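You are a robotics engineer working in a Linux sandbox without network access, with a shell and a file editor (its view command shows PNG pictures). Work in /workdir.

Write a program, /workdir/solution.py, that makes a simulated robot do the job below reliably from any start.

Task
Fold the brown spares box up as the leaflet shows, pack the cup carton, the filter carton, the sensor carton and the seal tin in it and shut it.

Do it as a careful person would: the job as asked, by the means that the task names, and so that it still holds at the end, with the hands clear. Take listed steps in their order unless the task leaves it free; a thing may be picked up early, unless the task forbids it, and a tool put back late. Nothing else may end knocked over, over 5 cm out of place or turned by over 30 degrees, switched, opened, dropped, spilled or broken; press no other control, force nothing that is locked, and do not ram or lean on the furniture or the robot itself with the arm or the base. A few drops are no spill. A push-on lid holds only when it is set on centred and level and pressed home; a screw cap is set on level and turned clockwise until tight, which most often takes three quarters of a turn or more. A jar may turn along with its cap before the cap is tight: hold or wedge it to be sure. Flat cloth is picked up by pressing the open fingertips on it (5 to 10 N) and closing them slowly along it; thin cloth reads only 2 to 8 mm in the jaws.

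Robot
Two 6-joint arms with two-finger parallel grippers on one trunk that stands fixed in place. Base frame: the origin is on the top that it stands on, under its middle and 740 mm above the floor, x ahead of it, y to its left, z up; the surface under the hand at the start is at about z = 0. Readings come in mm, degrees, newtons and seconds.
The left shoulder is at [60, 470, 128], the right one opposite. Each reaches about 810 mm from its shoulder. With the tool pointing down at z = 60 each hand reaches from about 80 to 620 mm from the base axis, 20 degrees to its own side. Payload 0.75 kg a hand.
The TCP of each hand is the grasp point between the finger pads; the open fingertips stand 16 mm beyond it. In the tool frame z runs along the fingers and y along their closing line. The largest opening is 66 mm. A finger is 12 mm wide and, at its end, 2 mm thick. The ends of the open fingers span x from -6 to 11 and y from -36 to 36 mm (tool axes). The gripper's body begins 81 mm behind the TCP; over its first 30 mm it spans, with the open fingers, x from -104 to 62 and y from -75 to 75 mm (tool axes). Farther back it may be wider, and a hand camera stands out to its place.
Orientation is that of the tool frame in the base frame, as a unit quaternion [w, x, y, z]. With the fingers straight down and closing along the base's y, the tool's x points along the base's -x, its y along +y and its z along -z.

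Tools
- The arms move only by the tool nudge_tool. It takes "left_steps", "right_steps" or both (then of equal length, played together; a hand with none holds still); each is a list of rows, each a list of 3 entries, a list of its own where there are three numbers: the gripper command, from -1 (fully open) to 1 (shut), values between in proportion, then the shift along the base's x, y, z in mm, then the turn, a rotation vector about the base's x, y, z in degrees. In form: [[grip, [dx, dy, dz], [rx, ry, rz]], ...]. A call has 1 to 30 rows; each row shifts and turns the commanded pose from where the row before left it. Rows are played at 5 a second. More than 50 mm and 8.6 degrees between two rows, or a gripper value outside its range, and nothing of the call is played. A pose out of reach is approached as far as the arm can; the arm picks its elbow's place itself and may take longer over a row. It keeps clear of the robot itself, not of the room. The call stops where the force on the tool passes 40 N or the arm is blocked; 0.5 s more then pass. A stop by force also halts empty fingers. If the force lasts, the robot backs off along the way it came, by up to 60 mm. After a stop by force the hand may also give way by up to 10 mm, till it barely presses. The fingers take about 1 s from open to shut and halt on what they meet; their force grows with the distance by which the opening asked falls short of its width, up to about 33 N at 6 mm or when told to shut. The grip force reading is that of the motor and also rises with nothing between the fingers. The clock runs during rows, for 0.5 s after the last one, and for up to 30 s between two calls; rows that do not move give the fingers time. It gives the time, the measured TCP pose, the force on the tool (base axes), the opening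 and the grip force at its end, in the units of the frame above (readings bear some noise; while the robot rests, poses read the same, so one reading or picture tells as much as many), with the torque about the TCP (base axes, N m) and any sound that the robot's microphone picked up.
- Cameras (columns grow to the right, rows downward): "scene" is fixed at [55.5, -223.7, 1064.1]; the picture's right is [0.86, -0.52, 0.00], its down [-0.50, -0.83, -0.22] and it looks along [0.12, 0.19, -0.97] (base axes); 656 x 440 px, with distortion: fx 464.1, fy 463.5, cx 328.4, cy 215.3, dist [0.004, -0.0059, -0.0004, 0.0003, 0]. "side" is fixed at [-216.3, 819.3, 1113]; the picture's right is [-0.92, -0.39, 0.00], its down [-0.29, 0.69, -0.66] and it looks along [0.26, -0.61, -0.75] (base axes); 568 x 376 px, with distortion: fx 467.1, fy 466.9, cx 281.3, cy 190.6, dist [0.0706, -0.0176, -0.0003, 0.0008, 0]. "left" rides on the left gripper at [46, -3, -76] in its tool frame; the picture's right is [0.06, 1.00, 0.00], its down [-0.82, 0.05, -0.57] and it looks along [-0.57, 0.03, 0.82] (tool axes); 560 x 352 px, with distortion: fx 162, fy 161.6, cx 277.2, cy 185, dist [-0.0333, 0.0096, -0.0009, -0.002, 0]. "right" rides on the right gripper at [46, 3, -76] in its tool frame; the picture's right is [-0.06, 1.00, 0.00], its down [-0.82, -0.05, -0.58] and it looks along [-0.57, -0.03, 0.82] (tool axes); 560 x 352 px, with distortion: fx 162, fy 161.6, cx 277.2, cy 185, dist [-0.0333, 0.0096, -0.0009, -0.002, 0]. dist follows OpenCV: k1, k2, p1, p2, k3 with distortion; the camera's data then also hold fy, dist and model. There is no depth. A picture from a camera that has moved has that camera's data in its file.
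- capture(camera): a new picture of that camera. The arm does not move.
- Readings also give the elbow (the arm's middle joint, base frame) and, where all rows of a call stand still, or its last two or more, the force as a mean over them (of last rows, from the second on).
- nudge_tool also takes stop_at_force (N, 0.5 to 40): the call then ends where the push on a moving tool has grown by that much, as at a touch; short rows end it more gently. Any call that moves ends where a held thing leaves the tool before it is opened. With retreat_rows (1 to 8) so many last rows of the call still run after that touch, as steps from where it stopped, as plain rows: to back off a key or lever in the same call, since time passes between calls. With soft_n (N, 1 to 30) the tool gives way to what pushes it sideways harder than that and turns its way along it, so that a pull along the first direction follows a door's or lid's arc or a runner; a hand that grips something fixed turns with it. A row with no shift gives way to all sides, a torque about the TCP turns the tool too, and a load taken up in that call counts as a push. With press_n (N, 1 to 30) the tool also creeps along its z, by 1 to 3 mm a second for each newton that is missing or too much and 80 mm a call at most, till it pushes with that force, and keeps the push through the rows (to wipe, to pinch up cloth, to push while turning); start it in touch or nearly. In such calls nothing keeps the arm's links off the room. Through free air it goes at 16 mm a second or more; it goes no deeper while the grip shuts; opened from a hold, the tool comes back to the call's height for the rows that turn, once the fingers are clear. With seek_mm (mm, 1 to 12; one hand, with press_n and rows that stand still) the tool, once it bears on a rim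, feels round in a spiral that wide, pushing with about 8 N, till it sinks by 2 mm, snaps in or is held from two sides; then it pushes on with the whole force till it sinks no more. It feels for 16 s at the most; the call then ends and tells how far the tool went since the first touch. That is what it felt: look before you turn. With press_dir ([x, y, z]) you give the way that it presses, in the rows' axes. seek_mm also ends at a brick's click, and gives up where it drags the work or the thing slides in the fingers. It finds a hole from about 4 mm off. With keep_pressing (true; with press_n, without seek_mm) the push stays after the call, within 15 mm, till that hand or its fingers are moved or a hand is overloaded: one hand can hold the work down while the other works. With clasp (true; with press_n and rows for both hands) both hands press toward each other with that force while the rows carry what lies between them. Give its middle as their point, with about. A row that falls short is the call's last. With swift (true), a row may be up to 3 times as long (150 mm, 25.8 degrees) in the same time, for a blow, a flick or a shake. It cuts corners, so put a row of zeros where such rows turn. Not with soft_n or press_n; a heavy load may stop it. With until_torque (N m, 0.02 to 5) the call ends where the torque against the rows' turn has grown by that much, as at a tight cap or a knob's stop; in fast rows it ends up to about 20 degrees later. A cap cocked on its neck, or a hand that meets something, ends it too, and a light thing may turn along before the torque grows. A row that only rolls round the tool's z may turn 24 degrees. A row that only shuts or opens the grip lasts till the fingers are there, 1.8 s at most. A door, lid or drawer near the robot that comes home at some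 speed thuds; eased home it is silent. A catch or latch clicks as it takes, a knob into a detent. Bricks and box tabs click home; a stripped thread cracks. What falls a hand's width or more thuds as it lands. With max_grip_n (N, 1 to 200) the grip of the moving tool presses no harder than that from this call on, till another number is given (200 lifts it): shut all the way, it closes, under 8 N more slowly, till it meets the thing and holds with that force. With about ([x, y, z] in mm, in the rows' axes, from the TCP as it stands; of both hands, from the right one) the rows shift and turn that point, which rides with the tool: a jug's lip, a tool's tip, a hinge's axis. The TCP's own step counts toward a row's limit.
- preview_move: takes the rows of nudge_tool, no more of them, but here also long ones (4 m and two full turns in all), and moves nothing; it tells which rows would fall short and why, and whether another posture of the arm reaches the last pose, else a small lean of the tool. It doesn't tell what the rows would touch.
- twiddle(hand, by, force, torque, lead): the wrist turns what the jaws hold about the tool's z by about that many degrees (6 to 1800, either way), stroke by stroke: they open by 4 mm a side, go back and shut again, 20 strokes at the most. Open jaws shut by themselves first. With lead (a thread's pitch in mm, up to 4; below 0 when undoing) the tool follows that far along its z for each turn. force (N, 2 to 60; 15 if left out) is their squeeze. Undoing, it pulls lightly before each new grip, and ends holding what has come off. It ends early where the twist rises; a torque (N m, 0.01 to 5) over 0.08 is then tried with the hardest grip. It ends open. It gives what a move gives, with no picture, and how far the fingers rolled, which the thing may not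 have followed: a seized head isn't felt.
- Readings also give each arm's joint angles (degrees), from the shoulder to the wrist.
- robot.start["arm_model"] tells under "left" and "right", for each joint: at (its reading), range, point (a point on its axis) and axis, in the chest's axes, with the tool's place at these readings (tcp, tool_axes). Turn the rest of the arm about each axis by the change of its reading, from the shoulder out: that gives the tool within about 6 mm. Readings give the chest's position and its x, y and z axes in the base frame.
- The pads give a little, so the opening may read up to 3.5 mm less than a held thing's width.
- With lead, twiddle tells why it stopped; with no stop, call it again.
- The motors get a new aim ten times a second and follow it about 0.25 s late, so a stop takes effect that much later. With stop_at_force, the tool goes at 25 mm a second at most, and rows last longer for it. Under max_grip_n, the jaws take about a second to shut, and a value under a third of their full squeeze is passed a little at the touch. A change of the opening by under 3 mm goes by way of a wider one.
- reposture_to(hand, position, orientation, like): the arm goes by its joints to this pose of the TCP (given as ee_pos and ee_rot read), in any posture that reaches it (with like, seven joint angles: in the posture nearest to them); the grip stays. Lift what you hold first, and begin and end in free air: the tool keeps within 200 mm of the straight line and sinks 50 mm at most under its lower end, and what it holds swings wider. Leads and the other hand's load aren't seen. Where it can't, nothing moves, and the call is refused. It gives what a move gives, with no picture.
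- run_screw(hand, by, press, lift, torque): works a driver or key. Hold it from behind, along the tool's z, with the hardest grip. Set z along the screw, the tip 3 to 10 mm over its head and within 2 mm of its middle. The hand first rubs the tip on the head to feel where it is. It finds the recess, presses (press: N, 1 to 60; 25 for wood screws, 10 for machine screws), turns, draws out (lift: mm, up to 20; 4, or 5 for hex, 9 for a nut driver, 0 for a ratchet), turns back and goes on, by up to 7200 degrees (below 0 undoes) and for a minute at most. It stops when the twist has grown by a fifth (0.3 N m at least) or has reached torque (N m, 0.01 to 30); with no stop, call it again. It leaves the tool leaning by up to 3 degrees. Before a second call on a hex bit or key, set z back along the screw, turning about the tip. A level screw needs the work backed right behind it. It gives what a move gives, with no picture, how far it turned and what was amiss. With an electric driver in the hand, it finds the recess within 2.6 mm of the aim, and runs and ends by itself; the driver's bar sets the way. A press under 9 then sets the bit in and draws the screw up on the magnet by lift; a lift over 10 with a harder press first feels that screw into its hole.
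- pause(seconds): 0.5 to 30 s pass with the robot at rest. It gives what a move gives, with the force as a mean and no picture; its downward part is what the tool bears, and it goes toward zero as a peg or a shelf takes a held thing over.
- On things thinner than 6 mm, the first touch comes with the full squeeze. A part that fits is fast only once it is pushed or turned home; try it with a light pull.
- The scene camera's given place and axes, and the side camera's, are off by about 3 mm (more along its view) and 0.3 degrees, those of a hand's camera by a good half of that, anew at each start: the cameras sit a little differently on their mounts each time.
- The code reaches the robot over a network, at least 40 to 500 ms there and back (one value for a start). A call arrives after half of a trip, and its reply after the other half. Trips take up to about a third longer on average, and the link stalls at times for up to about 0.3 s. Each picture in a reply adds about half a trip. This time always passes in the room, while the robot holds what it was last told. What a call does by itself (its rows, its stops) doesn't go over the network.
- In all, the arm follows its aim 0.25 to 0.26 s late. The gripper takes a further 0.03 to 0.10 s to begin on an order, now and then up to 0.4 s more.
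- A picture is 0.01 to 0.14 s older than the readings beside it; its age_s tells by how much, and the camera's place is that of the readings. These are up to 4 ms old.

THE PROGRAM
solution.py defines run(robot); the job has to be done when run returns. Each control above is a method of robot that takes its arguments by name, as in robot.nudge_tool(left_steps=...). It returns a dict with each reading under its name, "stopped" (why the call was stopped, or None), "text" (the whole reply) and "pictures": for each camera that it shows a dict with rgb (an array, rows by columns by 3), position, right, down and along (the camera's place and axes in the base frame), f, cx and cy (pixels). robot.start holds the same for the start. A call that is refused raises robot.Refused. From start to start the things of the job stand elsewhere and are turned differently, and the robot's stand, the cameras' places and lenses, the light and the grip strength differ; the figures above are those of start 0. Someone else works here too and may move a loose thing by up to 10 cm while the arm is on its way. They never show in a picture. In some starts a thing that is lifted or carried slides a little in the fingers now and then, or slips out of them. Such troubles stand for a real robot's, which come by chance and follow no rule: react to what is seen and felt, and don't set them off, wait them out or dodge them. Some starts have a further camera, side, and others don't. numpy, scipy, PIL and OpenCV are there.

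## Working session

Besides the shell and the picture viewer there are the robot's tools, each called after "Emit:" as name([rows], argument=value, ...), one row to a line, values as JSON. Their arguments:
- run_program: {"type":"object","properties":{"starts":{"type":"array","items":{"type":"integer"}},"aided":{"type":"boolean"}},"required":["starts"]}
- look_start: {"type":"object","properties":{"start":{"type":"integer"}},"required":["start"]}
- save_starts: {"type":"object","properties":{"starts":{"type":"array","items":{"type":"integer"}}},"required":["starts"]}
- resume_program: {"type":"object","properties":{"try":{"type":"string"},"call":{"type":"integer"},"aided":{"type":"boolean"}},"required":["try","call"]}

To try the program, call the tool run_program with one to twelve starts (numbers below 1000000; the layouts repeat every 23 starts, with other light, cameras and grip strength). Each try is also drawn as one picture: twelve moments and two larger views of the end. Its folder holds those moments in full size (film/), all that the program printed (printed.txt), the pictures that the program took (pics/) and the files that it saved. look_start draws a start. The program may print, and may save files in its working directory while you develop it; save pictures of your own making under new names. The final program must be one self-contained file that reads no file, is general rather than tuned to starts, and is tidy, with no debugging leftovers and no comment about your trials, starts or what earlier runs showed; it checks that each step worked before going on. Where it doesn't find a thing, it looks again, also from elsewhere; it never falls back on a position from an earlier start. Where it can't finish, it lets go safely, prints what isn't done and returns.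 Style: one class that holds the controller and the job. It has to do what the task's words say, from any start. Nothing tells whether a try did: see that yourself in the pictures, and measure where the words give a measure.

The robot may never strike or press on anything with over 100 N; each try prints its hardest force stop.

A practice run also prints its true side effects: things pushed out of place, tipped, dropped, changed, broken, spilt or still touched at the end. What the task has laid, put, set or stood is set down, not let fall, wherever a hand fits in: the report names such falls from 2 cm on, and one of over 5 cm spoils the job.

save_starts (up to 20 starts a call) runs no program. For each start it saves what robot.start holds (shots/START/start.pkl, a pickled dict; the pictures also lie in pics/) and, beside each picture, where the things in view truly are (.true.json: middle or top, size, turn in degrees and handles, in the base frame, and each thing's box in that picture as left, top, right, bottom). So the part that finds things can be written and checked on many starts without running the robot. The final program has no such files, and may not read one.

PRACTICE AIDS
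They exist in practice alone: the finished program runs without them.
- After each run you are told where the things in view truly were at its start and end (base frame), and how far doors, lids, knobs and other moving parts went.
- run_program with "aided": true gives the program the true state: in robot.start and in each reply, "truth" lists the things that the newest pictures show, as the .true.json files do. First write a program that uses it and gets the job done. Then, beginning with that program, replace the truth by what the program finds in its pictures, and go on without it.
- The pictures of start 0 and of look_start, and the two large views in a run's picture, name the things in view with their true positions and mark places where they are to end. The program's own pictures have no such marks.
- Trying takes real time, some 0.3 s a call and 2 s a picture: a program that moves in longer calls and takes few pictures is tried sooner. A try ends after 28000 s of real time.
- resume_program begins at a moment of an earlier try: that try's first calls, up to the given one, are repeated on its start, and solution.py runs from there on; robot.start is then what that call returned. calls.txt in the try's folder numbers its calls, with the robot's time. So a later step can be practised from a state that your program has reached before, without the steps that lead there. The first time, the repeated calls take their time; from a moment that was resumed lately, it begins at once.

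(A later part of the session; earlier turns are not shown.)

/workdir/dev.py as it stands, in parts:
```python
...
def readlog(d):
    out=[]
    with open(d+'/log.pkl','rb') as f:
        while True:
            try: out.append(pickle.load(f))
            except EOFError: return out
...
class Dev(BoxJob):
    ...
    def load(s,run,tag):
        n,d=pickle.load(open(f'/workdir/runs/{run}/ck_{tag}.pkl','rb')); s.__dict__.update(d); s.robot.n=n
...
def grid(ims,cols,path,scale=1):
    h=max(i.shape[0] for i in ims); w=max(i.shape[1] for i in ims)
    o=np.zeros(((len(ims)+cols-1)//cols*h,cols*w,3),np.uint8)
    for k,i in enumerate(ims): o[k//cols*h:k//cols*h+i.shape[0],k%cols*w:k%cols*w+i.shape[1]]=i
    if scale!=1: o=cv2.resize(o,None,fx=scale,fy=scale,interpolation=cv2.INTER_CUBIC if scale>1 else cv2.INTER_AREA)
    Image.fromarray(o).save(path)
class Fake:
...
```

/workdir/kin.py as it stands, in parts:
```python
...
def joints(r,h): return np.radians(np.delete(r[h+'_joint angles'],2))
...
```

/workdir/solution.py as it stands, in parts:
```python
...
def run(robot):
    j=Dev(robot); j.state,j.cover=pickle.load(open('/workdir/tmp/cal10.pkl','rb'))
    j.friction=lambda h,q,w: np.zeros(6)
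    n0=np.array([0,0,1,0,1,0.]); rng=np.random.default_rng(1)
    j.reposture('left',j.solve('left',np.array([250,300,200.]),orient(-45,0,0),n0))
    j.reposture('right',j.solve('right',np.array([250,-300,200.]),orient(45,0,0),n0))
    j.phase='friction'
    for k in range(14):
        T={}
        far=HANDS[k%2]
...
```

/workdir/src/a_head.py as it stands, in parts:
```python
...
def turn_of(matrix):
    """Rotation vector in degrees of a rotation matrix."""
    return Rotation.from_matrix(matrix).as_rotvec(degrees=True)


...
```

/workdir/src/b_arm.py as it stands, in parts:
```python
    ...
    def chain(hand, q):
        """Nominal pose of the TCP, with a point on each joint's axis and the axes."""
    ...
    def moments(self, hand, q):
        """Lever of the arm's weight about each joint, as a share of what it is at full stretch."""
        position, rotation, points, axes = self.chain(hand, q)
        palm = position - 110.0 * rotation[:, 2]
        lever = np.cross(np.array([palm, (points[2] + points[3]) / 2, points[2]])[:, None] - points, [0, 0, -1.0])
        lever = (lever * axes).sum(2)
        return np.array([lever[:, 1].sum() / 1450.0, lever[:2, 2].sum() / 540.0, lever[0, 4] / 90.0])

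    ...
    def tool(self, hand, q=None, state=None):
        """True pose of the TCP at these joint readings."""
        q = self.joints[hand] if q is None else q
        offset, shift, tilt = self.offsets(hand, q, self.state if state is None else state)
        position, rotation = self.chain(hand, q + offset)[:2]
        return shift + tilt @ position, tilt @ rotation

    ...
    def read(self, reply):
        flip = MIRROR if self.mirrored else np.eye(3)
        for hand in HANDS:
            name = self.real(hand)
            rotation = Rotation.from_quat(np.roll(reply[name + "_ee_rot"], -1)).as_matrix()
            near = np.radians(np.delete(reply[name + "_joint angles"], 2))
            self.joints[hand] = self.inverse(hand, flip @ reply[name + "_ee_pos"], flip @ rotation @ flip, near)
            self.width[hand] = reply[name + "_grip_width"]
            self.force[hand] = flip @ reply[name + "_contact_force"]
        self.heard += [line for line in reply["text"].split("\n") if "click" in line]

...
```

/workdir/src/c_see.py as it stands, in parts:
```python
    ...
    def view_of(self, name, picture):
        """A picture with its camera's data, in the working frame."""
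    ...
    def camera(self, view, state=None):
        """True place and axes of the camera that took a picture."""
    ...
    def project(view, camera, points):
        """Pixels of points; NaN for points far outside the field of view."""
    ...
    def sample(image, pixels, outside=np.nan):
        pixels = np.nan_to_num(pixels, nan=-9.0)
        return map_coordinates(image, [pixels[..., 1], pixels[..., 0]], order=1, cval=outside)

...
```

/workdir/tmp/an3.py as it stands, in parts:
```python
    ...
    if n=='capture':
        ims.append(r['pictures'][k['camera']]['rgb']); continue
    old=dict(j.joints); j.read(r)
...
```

View /workdir/tmp/a.png

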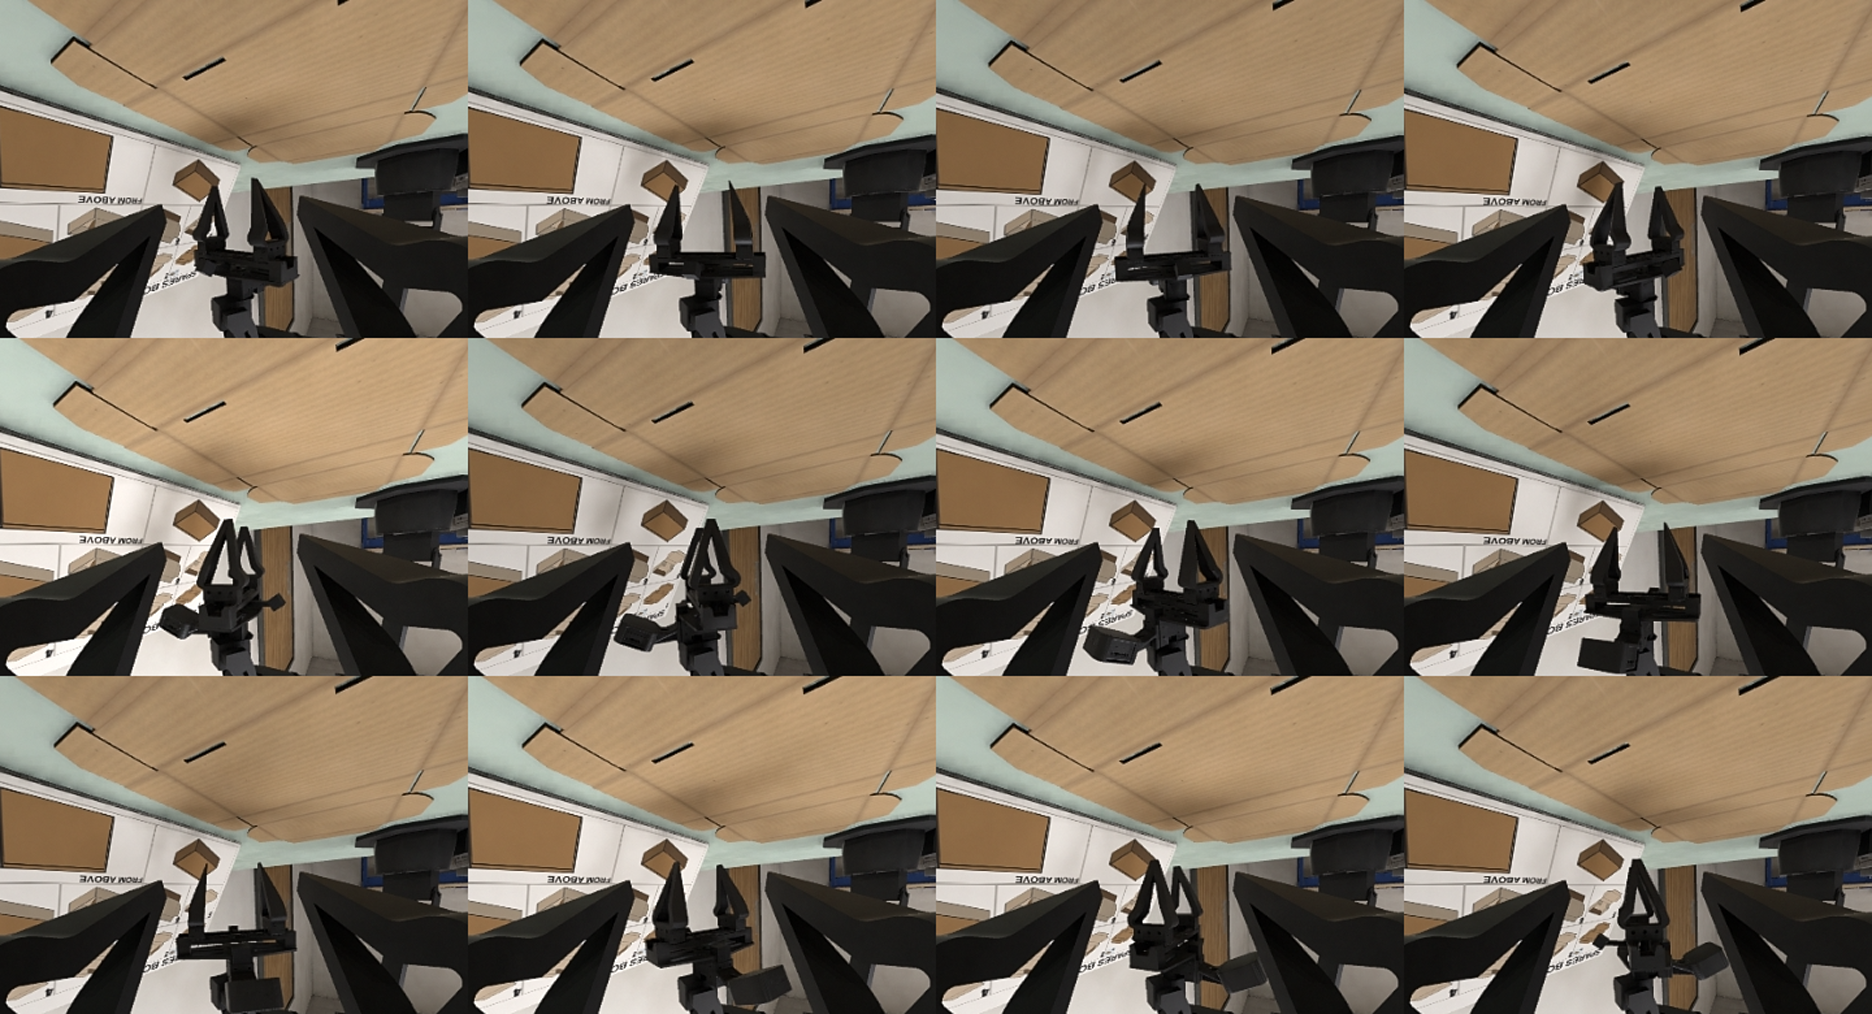

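```bash
cd /workdir; python3 - <<'EOF'
s=open('src/b_arm.py').read()
old=s[s.index("            near = np.radians(np.delete(reply"):s.index("            self.width[hand] = reply")]
new='''            q = np.radians(np.delete(reply[name + "_joint angles"], 2))
            position, axes_now, points, axes = self.chain(hand, q)
            slopes = np.vstack([np.cross(axes, position - points).T / 0.1, np.degrees(axes.T) / 0.14, np.degrees(np.eye(6)) / 0.11])
            misses = np.concatenate([(flip @ reply[name + "_ee_pos"] - position) / 0.1,
                                     turn_of(flip @ rotation @ flip @ axes_now.T) / 0.14, np.zeros(6)])
            self.joints[hand] = q + np.linalg.lstsq(slopes, misses, rcond=None)[0]
'''
open('src/b_arm.py','w').write(s.replace(old,new))
EOF
python3 tmp/an3.py | cut -c1-100; cat > tmp/an4.py <<'EOF'
import sys; sys.path.insert(0,'/workdir')
from dev import *
np.set_printoptions(precision=2)
for h in HANDS:
  A=[];b=[];tag=[]
  for d in ['runs/010_start10','runs/008_start10']:
    L=readlog(d); j=Dev(Fake(L[0][2]),False)
    for n,k,r,s in L[3:]:
        if n!='nudge_tool' or r['stopped'] or h+'_steps' not in k: continue
        j.read(r); q=j.joints[h]; p,R,pts,ax=j.chain(h,q); J=np.cross(ax,p-pts).T/1000; lag=s['order'][h]-q; m=j.moments(h,q)
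        W=np.linalg.inv(J@J.T)
        A.append(W@np.c_[J*lag,J[:,1]*m[0],J[:,2]*m[1],J[:,4]*m[2]]); b.append(-j.force[h]); tag.append(d[5:8])
  A=np.concatenate(A);b=np.concatenate(b); c=np.linalg.lstsq(A,b,rcond=None)[0]; e=(A@c-b).reshape(-1,3); print(h,c,e.std(0),b.std()); print(np.c_[b.reshape(-1,3),e][-5:])
EOF
python3 tmp/an4.py
cat > tmp/carve.py <<'EOF'
import sys; sys.path.insert(0,'/workdir')
from dev import *
L=readlog('runs/010_start10'); j=Dev(Fake(L[0][2]),False); j.state,j.cover=pickle.load(open('tmp/cal10.pkl','rb')); V=[]
for n,k,r,s in L[1:]:
    if n=='capture': V.append(j.view_of(k['camera'],r['pictures'][k['camera']]))
    else: j.read(r)
x,y,z=np.meshgrid(np.arange(-125,80,1.5),np.arange(-90,90,1.5),np.arange(-190,30,1.5),indexing='ij'); P=np.stack([x,y,z],-1).reshape(-1,3).astype(np.float32); cnt=np.zeros(len(P),np.uint8)
for v in V[1:13]:
    p,R=j.tool('left',v['joints']['left']); idx=np.where(cnt<1)[0]; px=j.project(v,j.camera(v),P[idx]@R.T+p)
    free=((v['light']>85)|((v['brown']>.35)&(v['light']>45))).astype(np.float32); free=cv2.erode(free,np.ones((2,2)))
    cnt[idx]+=(j.sample(free,px,0)>.9)
occ=(cnt<1).reshape(x.shape)
def show(m,a0,b0):
    im=np.repeat(np.repeat(255-m.T[::-1].astype(np.uint8)*170,4,0),4,1); im=np.dstack([im]*3).copy(); H=im.shape[0]
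    for a in range(-120,90,20): X=int((a-a0)/1.5*4); cv2.line(im,(X,0),(X,H),(255,150,150)); cv2.putText(im,str(a),(X+1,12),0,.35,(200,0,0))
    for b in range(-180,30,20): Y=H-int((b-b0)/1.5*4); cv2.line(im,(0,Y),(im.shape[1],Y),(255,150,150)); cv2.putText(im,str(b),(0,Y-2),0,.35,(200,0,0))
    return im
ims=[show(occ.any(1),-125,-190),show(occ.any(0),-90,-190)]
for v in (V[14],V[20]): ims.append(cv2.resize((v['rgb'][120:300,190:370]*1.8).clip(0,255).astype(np.uint8),None,fx=2,fy=2,interpolation=cv2.INTER_CUBIC))
grid(ims[:2]+[np.vstack(ims[2:])[:588]],3,'tmp/a.png')
EOF
python3 tmp/carve.py
```

```text
pause [array([ 0.03, -0.02,  0.06, -0.02, -0.02, -0.04]), array([-0.01, -0.11,  0.19, -0.17, -0.19, 
pause [array([ 0.02, -0.01, -0.11,  0.09,  0.01, -0.01]), array([ 0.07, -0.09,  0.11, -0.02, -0.04, 
pause [array([-0.08,  0.18, -0.22,  0.14,  0.15, -0.07]), array([ 0.04, -0.01, -0.08, -0.02,  0.  , 
pause [array([ 0.07, -0.04,  0.4 ,  0.11,  0.04, -0.31]), array([-0.13, -0.18,  0.11,  0.1 ,  0.14, 
left moments range [ 0.09  0.73 -0.16] [0.74 0.9  0.5 ]
0 1 24 mean 0.23 sd 0.13 fit [0.14 0.   0.07] res 0.12
0 -1 21 mean -0.20 sd 0.15 fit [-0.12  0.   -0.06] res 0.14
1 1 18 mean -0.16 sd 0.20 fit [-0.04 -0.19 -0.02] res 0.19
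1 -1 17 mean -1.62 sd 0.44 fit [-0.69 -2.6  -0.13] res 0.18
2 1 22 mean 0.36 sd 0.27 fit [-1.58  2.37  0.05] res 0.26
2 -1 22 mean -0.76 sd 0.33 fit [ 0.06 -0.96 -0.02] res 0.33
3 1 26 mean 0.20 sd 0.27 fit [0.09 0.   0.18] res 0.25
3 -1 25 mean -0.17 sd 0.20 fit [-0.11  0.   -0.06] res 0.19
4 1 20 mean 0.13 sd 0.26 fit [ 0.13 -0.36  0.05] res 0.24
4 -1 23 mean -0.50 sd 0.30 fit [-0.41 -0.38  0.  ] res 0.29
5 1 21 mean 0.27 sd 0.31 fit [0.11 0.   0.11] res 0.28
5 -1 26 mean -0.12 sd 0.35 fit [ 0.14  0.   -0.2 ] res 0.29
right moments range [ 0.14  0.67 -0.13] [0.74 0.89 0.55]
0 1 26 mean 0.22 sd 0.17 fit [ 0.23  0.   -0.01] res 0.17
0 -1 20 mean -0.15 sd 0.19 fit [-0.08  0.   -0.04] res 0.19
1 1 18 mean 0.06 sd 0.19 fit [ 0.24 -0.41  0.04] res 0.18
1 -1 17 mean -1.56 sd 0.39 fit [-0.82 -2.33 -0.04] res 0.15
2 1 20 mean 0.09 sd 0.23 fit [ 1.22 -1.63  0.12] res 0.17
2 -1 22 mean -1.14 sd 0.36 fit [-0.1  -1.14 -0.07] res 0.35
3 1 23 mean 0.22 sd 0.22 fit [0.06 0.   0.14] res 0.19
3 -1 25 mean -0.14 sd 0.34 fit [ 0.04  0.   -0.21] res 0.31
4 1 25 mean 0.26 sd 0.19 fit [ 0.28 -0.09 -0.  ] res 0.19
4 -1 24 mean -0.36 sd 0.26 fit [-0.32  0.34 -0.12] res 0.24
5 1 25 mean 0.25 sd 0.40 fit [0.13 0.   0.08] res 0.39
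5 -1 27 mean -0.04 sd 0.32 fit [ 0.09  0.   -0.1 ] res 0.30
left [116.2  119.53 376.04  83.   201.18   0.     3.49   1.53   2.56] [2.17 3.39 4.51] 7.667317779558814
[[ -0.7  -10.6   -0.7    2.63  -5.86  -6.96]
 [  3.2  -13.2  -35.6    0.4    0.45  16.59]
 [  3.   -14.7  -32.9    0.41   4.15  14.05]
 [ 10.5  -25.6  -26.1   -1.94   8.02   5.74]
 [ 12.3  -19.8  -26.4   -2.     2.79   6.38]]
right [109.44 145.62 242.25  48.74 126.82  -0.     4.75   2.84   1.49] [1.79 3.35 5.2 ] 7.733426739316513
[[  5.7    3.6  -26.3   -3.27  -4.53   8.14]
 [ -4.4   -4.9  -22.     2.28   0.96   5.05]
 [ -6.1   -6.   -23.1    1.74   0.7    6.64]
 [ -9.6   -9.1  -21.3    3.02   2.44   5.38]
 [ -5.5   -6.6  -23.5    3.57   3.17   6.31]]
```

View /workdir/tmp/a.png

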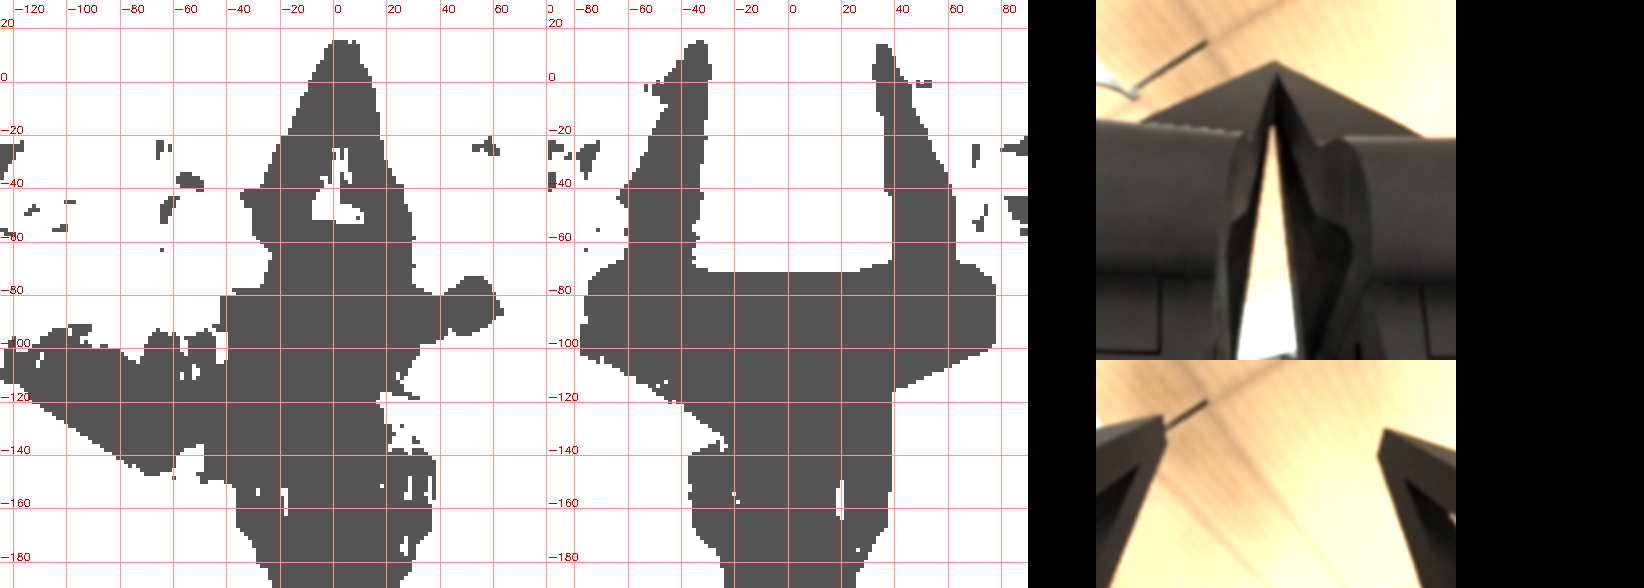

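```bash
cd /workdir; ls; ls src runs tmp; cat src/a_head.py
```

```text
__pycache__
dev.py
kin.py
mock.py
pics
runs
shots
solution.py
src
start0
tmp
tools.py
runs:
003_start1
004_start17
005_start10
005_start33
005_start56
006_start10
007_start10
008_start10
009_start10
010_start10

src:
a_head.py
b_arm.py
c_see.py

tmp:
a.png
an1.py
an2.py
an3.py
an4.py
b.png
cal1.pkl
cal1.py
cal10.pkl
cal2.py
cal33.pkl
carve.py
fr.pkl
mock
rect.py
starts.txt
t1.py
"""Folds the brown spares box as its leaflet shows, packs the four spares in it and shuts it.

Everything is worked out in a frame in which the lid of the flat blank points to the left arm;
where it points to the right arm, readings, pictures and commands are mirrored.
Box frame: origin under the middle of the floor, x across the box, y toward the lid, z up.
"""
import cv2
import numpy as np
from scipy.ndimage import map_coordinates
from scipy.spatial.transform import Rotation

HANDS = ("left", "right")
SIGN = {"left": -1, "right": 1}
MIRROR = np.diag([1.0, -1.0, 1.0])
FLANGE = np.array([[0.0, 0.0, 1.0], [0.0, 1.0, 0.0], [-1.0, 0.0, 0.0]])
LIMITS = np.radians([[-175, 175], [-104, 70], [2, 178], [-175, 175], [-105, 126], [-175, 175]])
OPENING = 66.0
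TIP = 16.0
STIFFNESS = np.array([150.0, 265.0, 227.0, 40.0, 40.0, 20.0])
CARD = 3.0

# name: (parent, first end of the crease, second end, the rest of the outline), all on the flat blank.
# Going from the first end to the second, the panel lies to the left, so a positive turn lifts it.
PANELS = {
    "floor": (None, (-96.5, -71.5), (96.5, -71.5), [(96.5, 71.5), (-96.5, 71.5)]),
    "front": ("floor", (97.0, -71.5), (-97.0, -71.5), [(-97.0, -120.0), (97.0, -120.0)]),
    "rim": ("front", (93.5, -120.0), (-93.5, -120.0), [(-93.2, -126.7), (93.2, -126.7)]),
    "inner": ("rim", (93.2, -126.7), (-93.2, -126.7), [(-90.5, -172.0), (90.5, -172.0)]),
    "back": ("floor", (-96.0, 71.5), (96.0, 71.5), [(96.0, 119.5), (-96.0, 119.5)]),
    "lid": ("back", (-92.0, 119.5), (92.0, 119.5), [(92.0, 252.8), (-92.0, 252.8)]),
    "flap": ("lid", (-87.0, 252.8), (87.0, 252.8), [(75.0, 292.5), (-75.0, 292.5)]),
    "side+": ("floor", (96.5, 68.5), (96.5, -68.5), [(144.7, -68.5), (144.7, 68.5)]),
    "front ear+": ("side+", (142.3, -68.5), (100.0, -68.5), [(100.0, -128.3), (132.5, -128.3), (142.3, -107.0)]),
    "back ear+": ("side+", (100.0, 68.5), (142.3, 68.5), [(142.3, 103.0), (133.5, 123.5), (100.0, 123.5)]),
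    "wing+": ("lid", (92.0, 244.5), (92.0, 125.5),
              [(101.0, 128.5), (112.0, 139.0), (123.0, 153.0), (132.5, 168.0), (132.5, 229.5)]),
}
PANELS.update({
    name[:-1] + "-": (parent.replace("+", "-"), (-b[0], b[1]), (-a[0], a[1]), [(-x, y) for x, y in rest[::-1]])
    for name, (parent, a, b, rest) in PANELS.items() if name.endswith("+")})
CREASES = [name for name in PANELS if name != "floor"]

# Layout of the estimated state. An arm: joint offsets, shift and turn of its foot, sag of three
# joints, shift and turn of its camera. A fixed camera: shift and turn. The box: x, y, yaw. (mm, degrees)
SPREAD = {
    "left": [1.0, 1.0, 1.0, 3.0, 2.0, 2.0, 3.0, 3.0, 1.5, 0.4, 0.4, 0.2, 0.3, 0.4, 0.2, 1.5, 1.5, 1.5, 0.2, 0.2, 0.2],
    "scene": [3.0, 3.0, 5.0, 0.35, 0.35, 0.35],
    "box": [100.0, 100.0, 30.0],
}
SPREAD.update(right=SPREAD["left"], side=SPREAD["scene"], **{name: [0.3] for name in CREASES})
SLOT = {}
for _name, _spread in SPREAD.items():
    _first = sum(len(v) for v in SLOT.values())
    SLOT[_name] = np.arange(_first, _first + len(_spread))


def turn(vector):
    """Rotation matrix of a rotation vector in degrees."""
    return cv2.Rodrigues(np.radians(np.asarray(vector, float)))[0]


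def turn_of(matrix):
    """Rotation vector in degrees of a rotation matrix."""
    return Rotation.from_matrix(matrix).as_rotvec(degrees=True)


def about(axis, angle):
    """Rotation matrix about the x, y or z axis (0, 1, 2) by an angle in radians."""
    c, s = np.cos(angle), np.sin(angle)
    if axis == 0:
        return np.array([[1, 0, 0], [0, c, -s], [0, s, c]])
    if axis == 1:
        return np.array([[c, 0, s], [0, 1, 0], [-s, 0, c]])
    return np.array([[c, -s, 0], [s, c, 0], [0, 0, 1]])


def unit(vector):
    vector = np.asarray(vector, float)
    return vector / (np.linalg.norm(vector, axis=-1, keepdims=True) + 1e-12)


def aim(along, closing):
    """Tool orientation with the fingers along one direction and their closing line nearest another."""
    z = unit(along)
    y = unit(closing - np.dot(closing, z) * z)
    return np.array([np.cross(y, z), y, z]).T


class Trouble(Exception):
    """A step that cannot be carried out."""


class BoxJob:
    """The controller of both arms, the estimate of where everything is, and the job itself."""

    def __init__(self, robot):
        self.robot = robot
        self.mirrored = False
        spread = np.concatenate([SPREAD[name] for name in SLOT])
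        self.state = np.zeros(len(spread))
        self.cover = np.diag(spread ** 2)
        self.joints, self.width, self.force = {}, {}, {}
        self.order, self.goal = {}, {}
        self.grip = {hand: OPENING for hand in HANDS}
        self.way = {hand: np.zeros(6) for hand in HANDS}
        self.drag = {hand: np.ones((2, 6)) for hand in HANDS}
        self.pushing = {hand: np.zeros(3) for hand in HANDS}
        self.heard = []
        self.edges = self.edge_points()
        self.read(robot.start)
```

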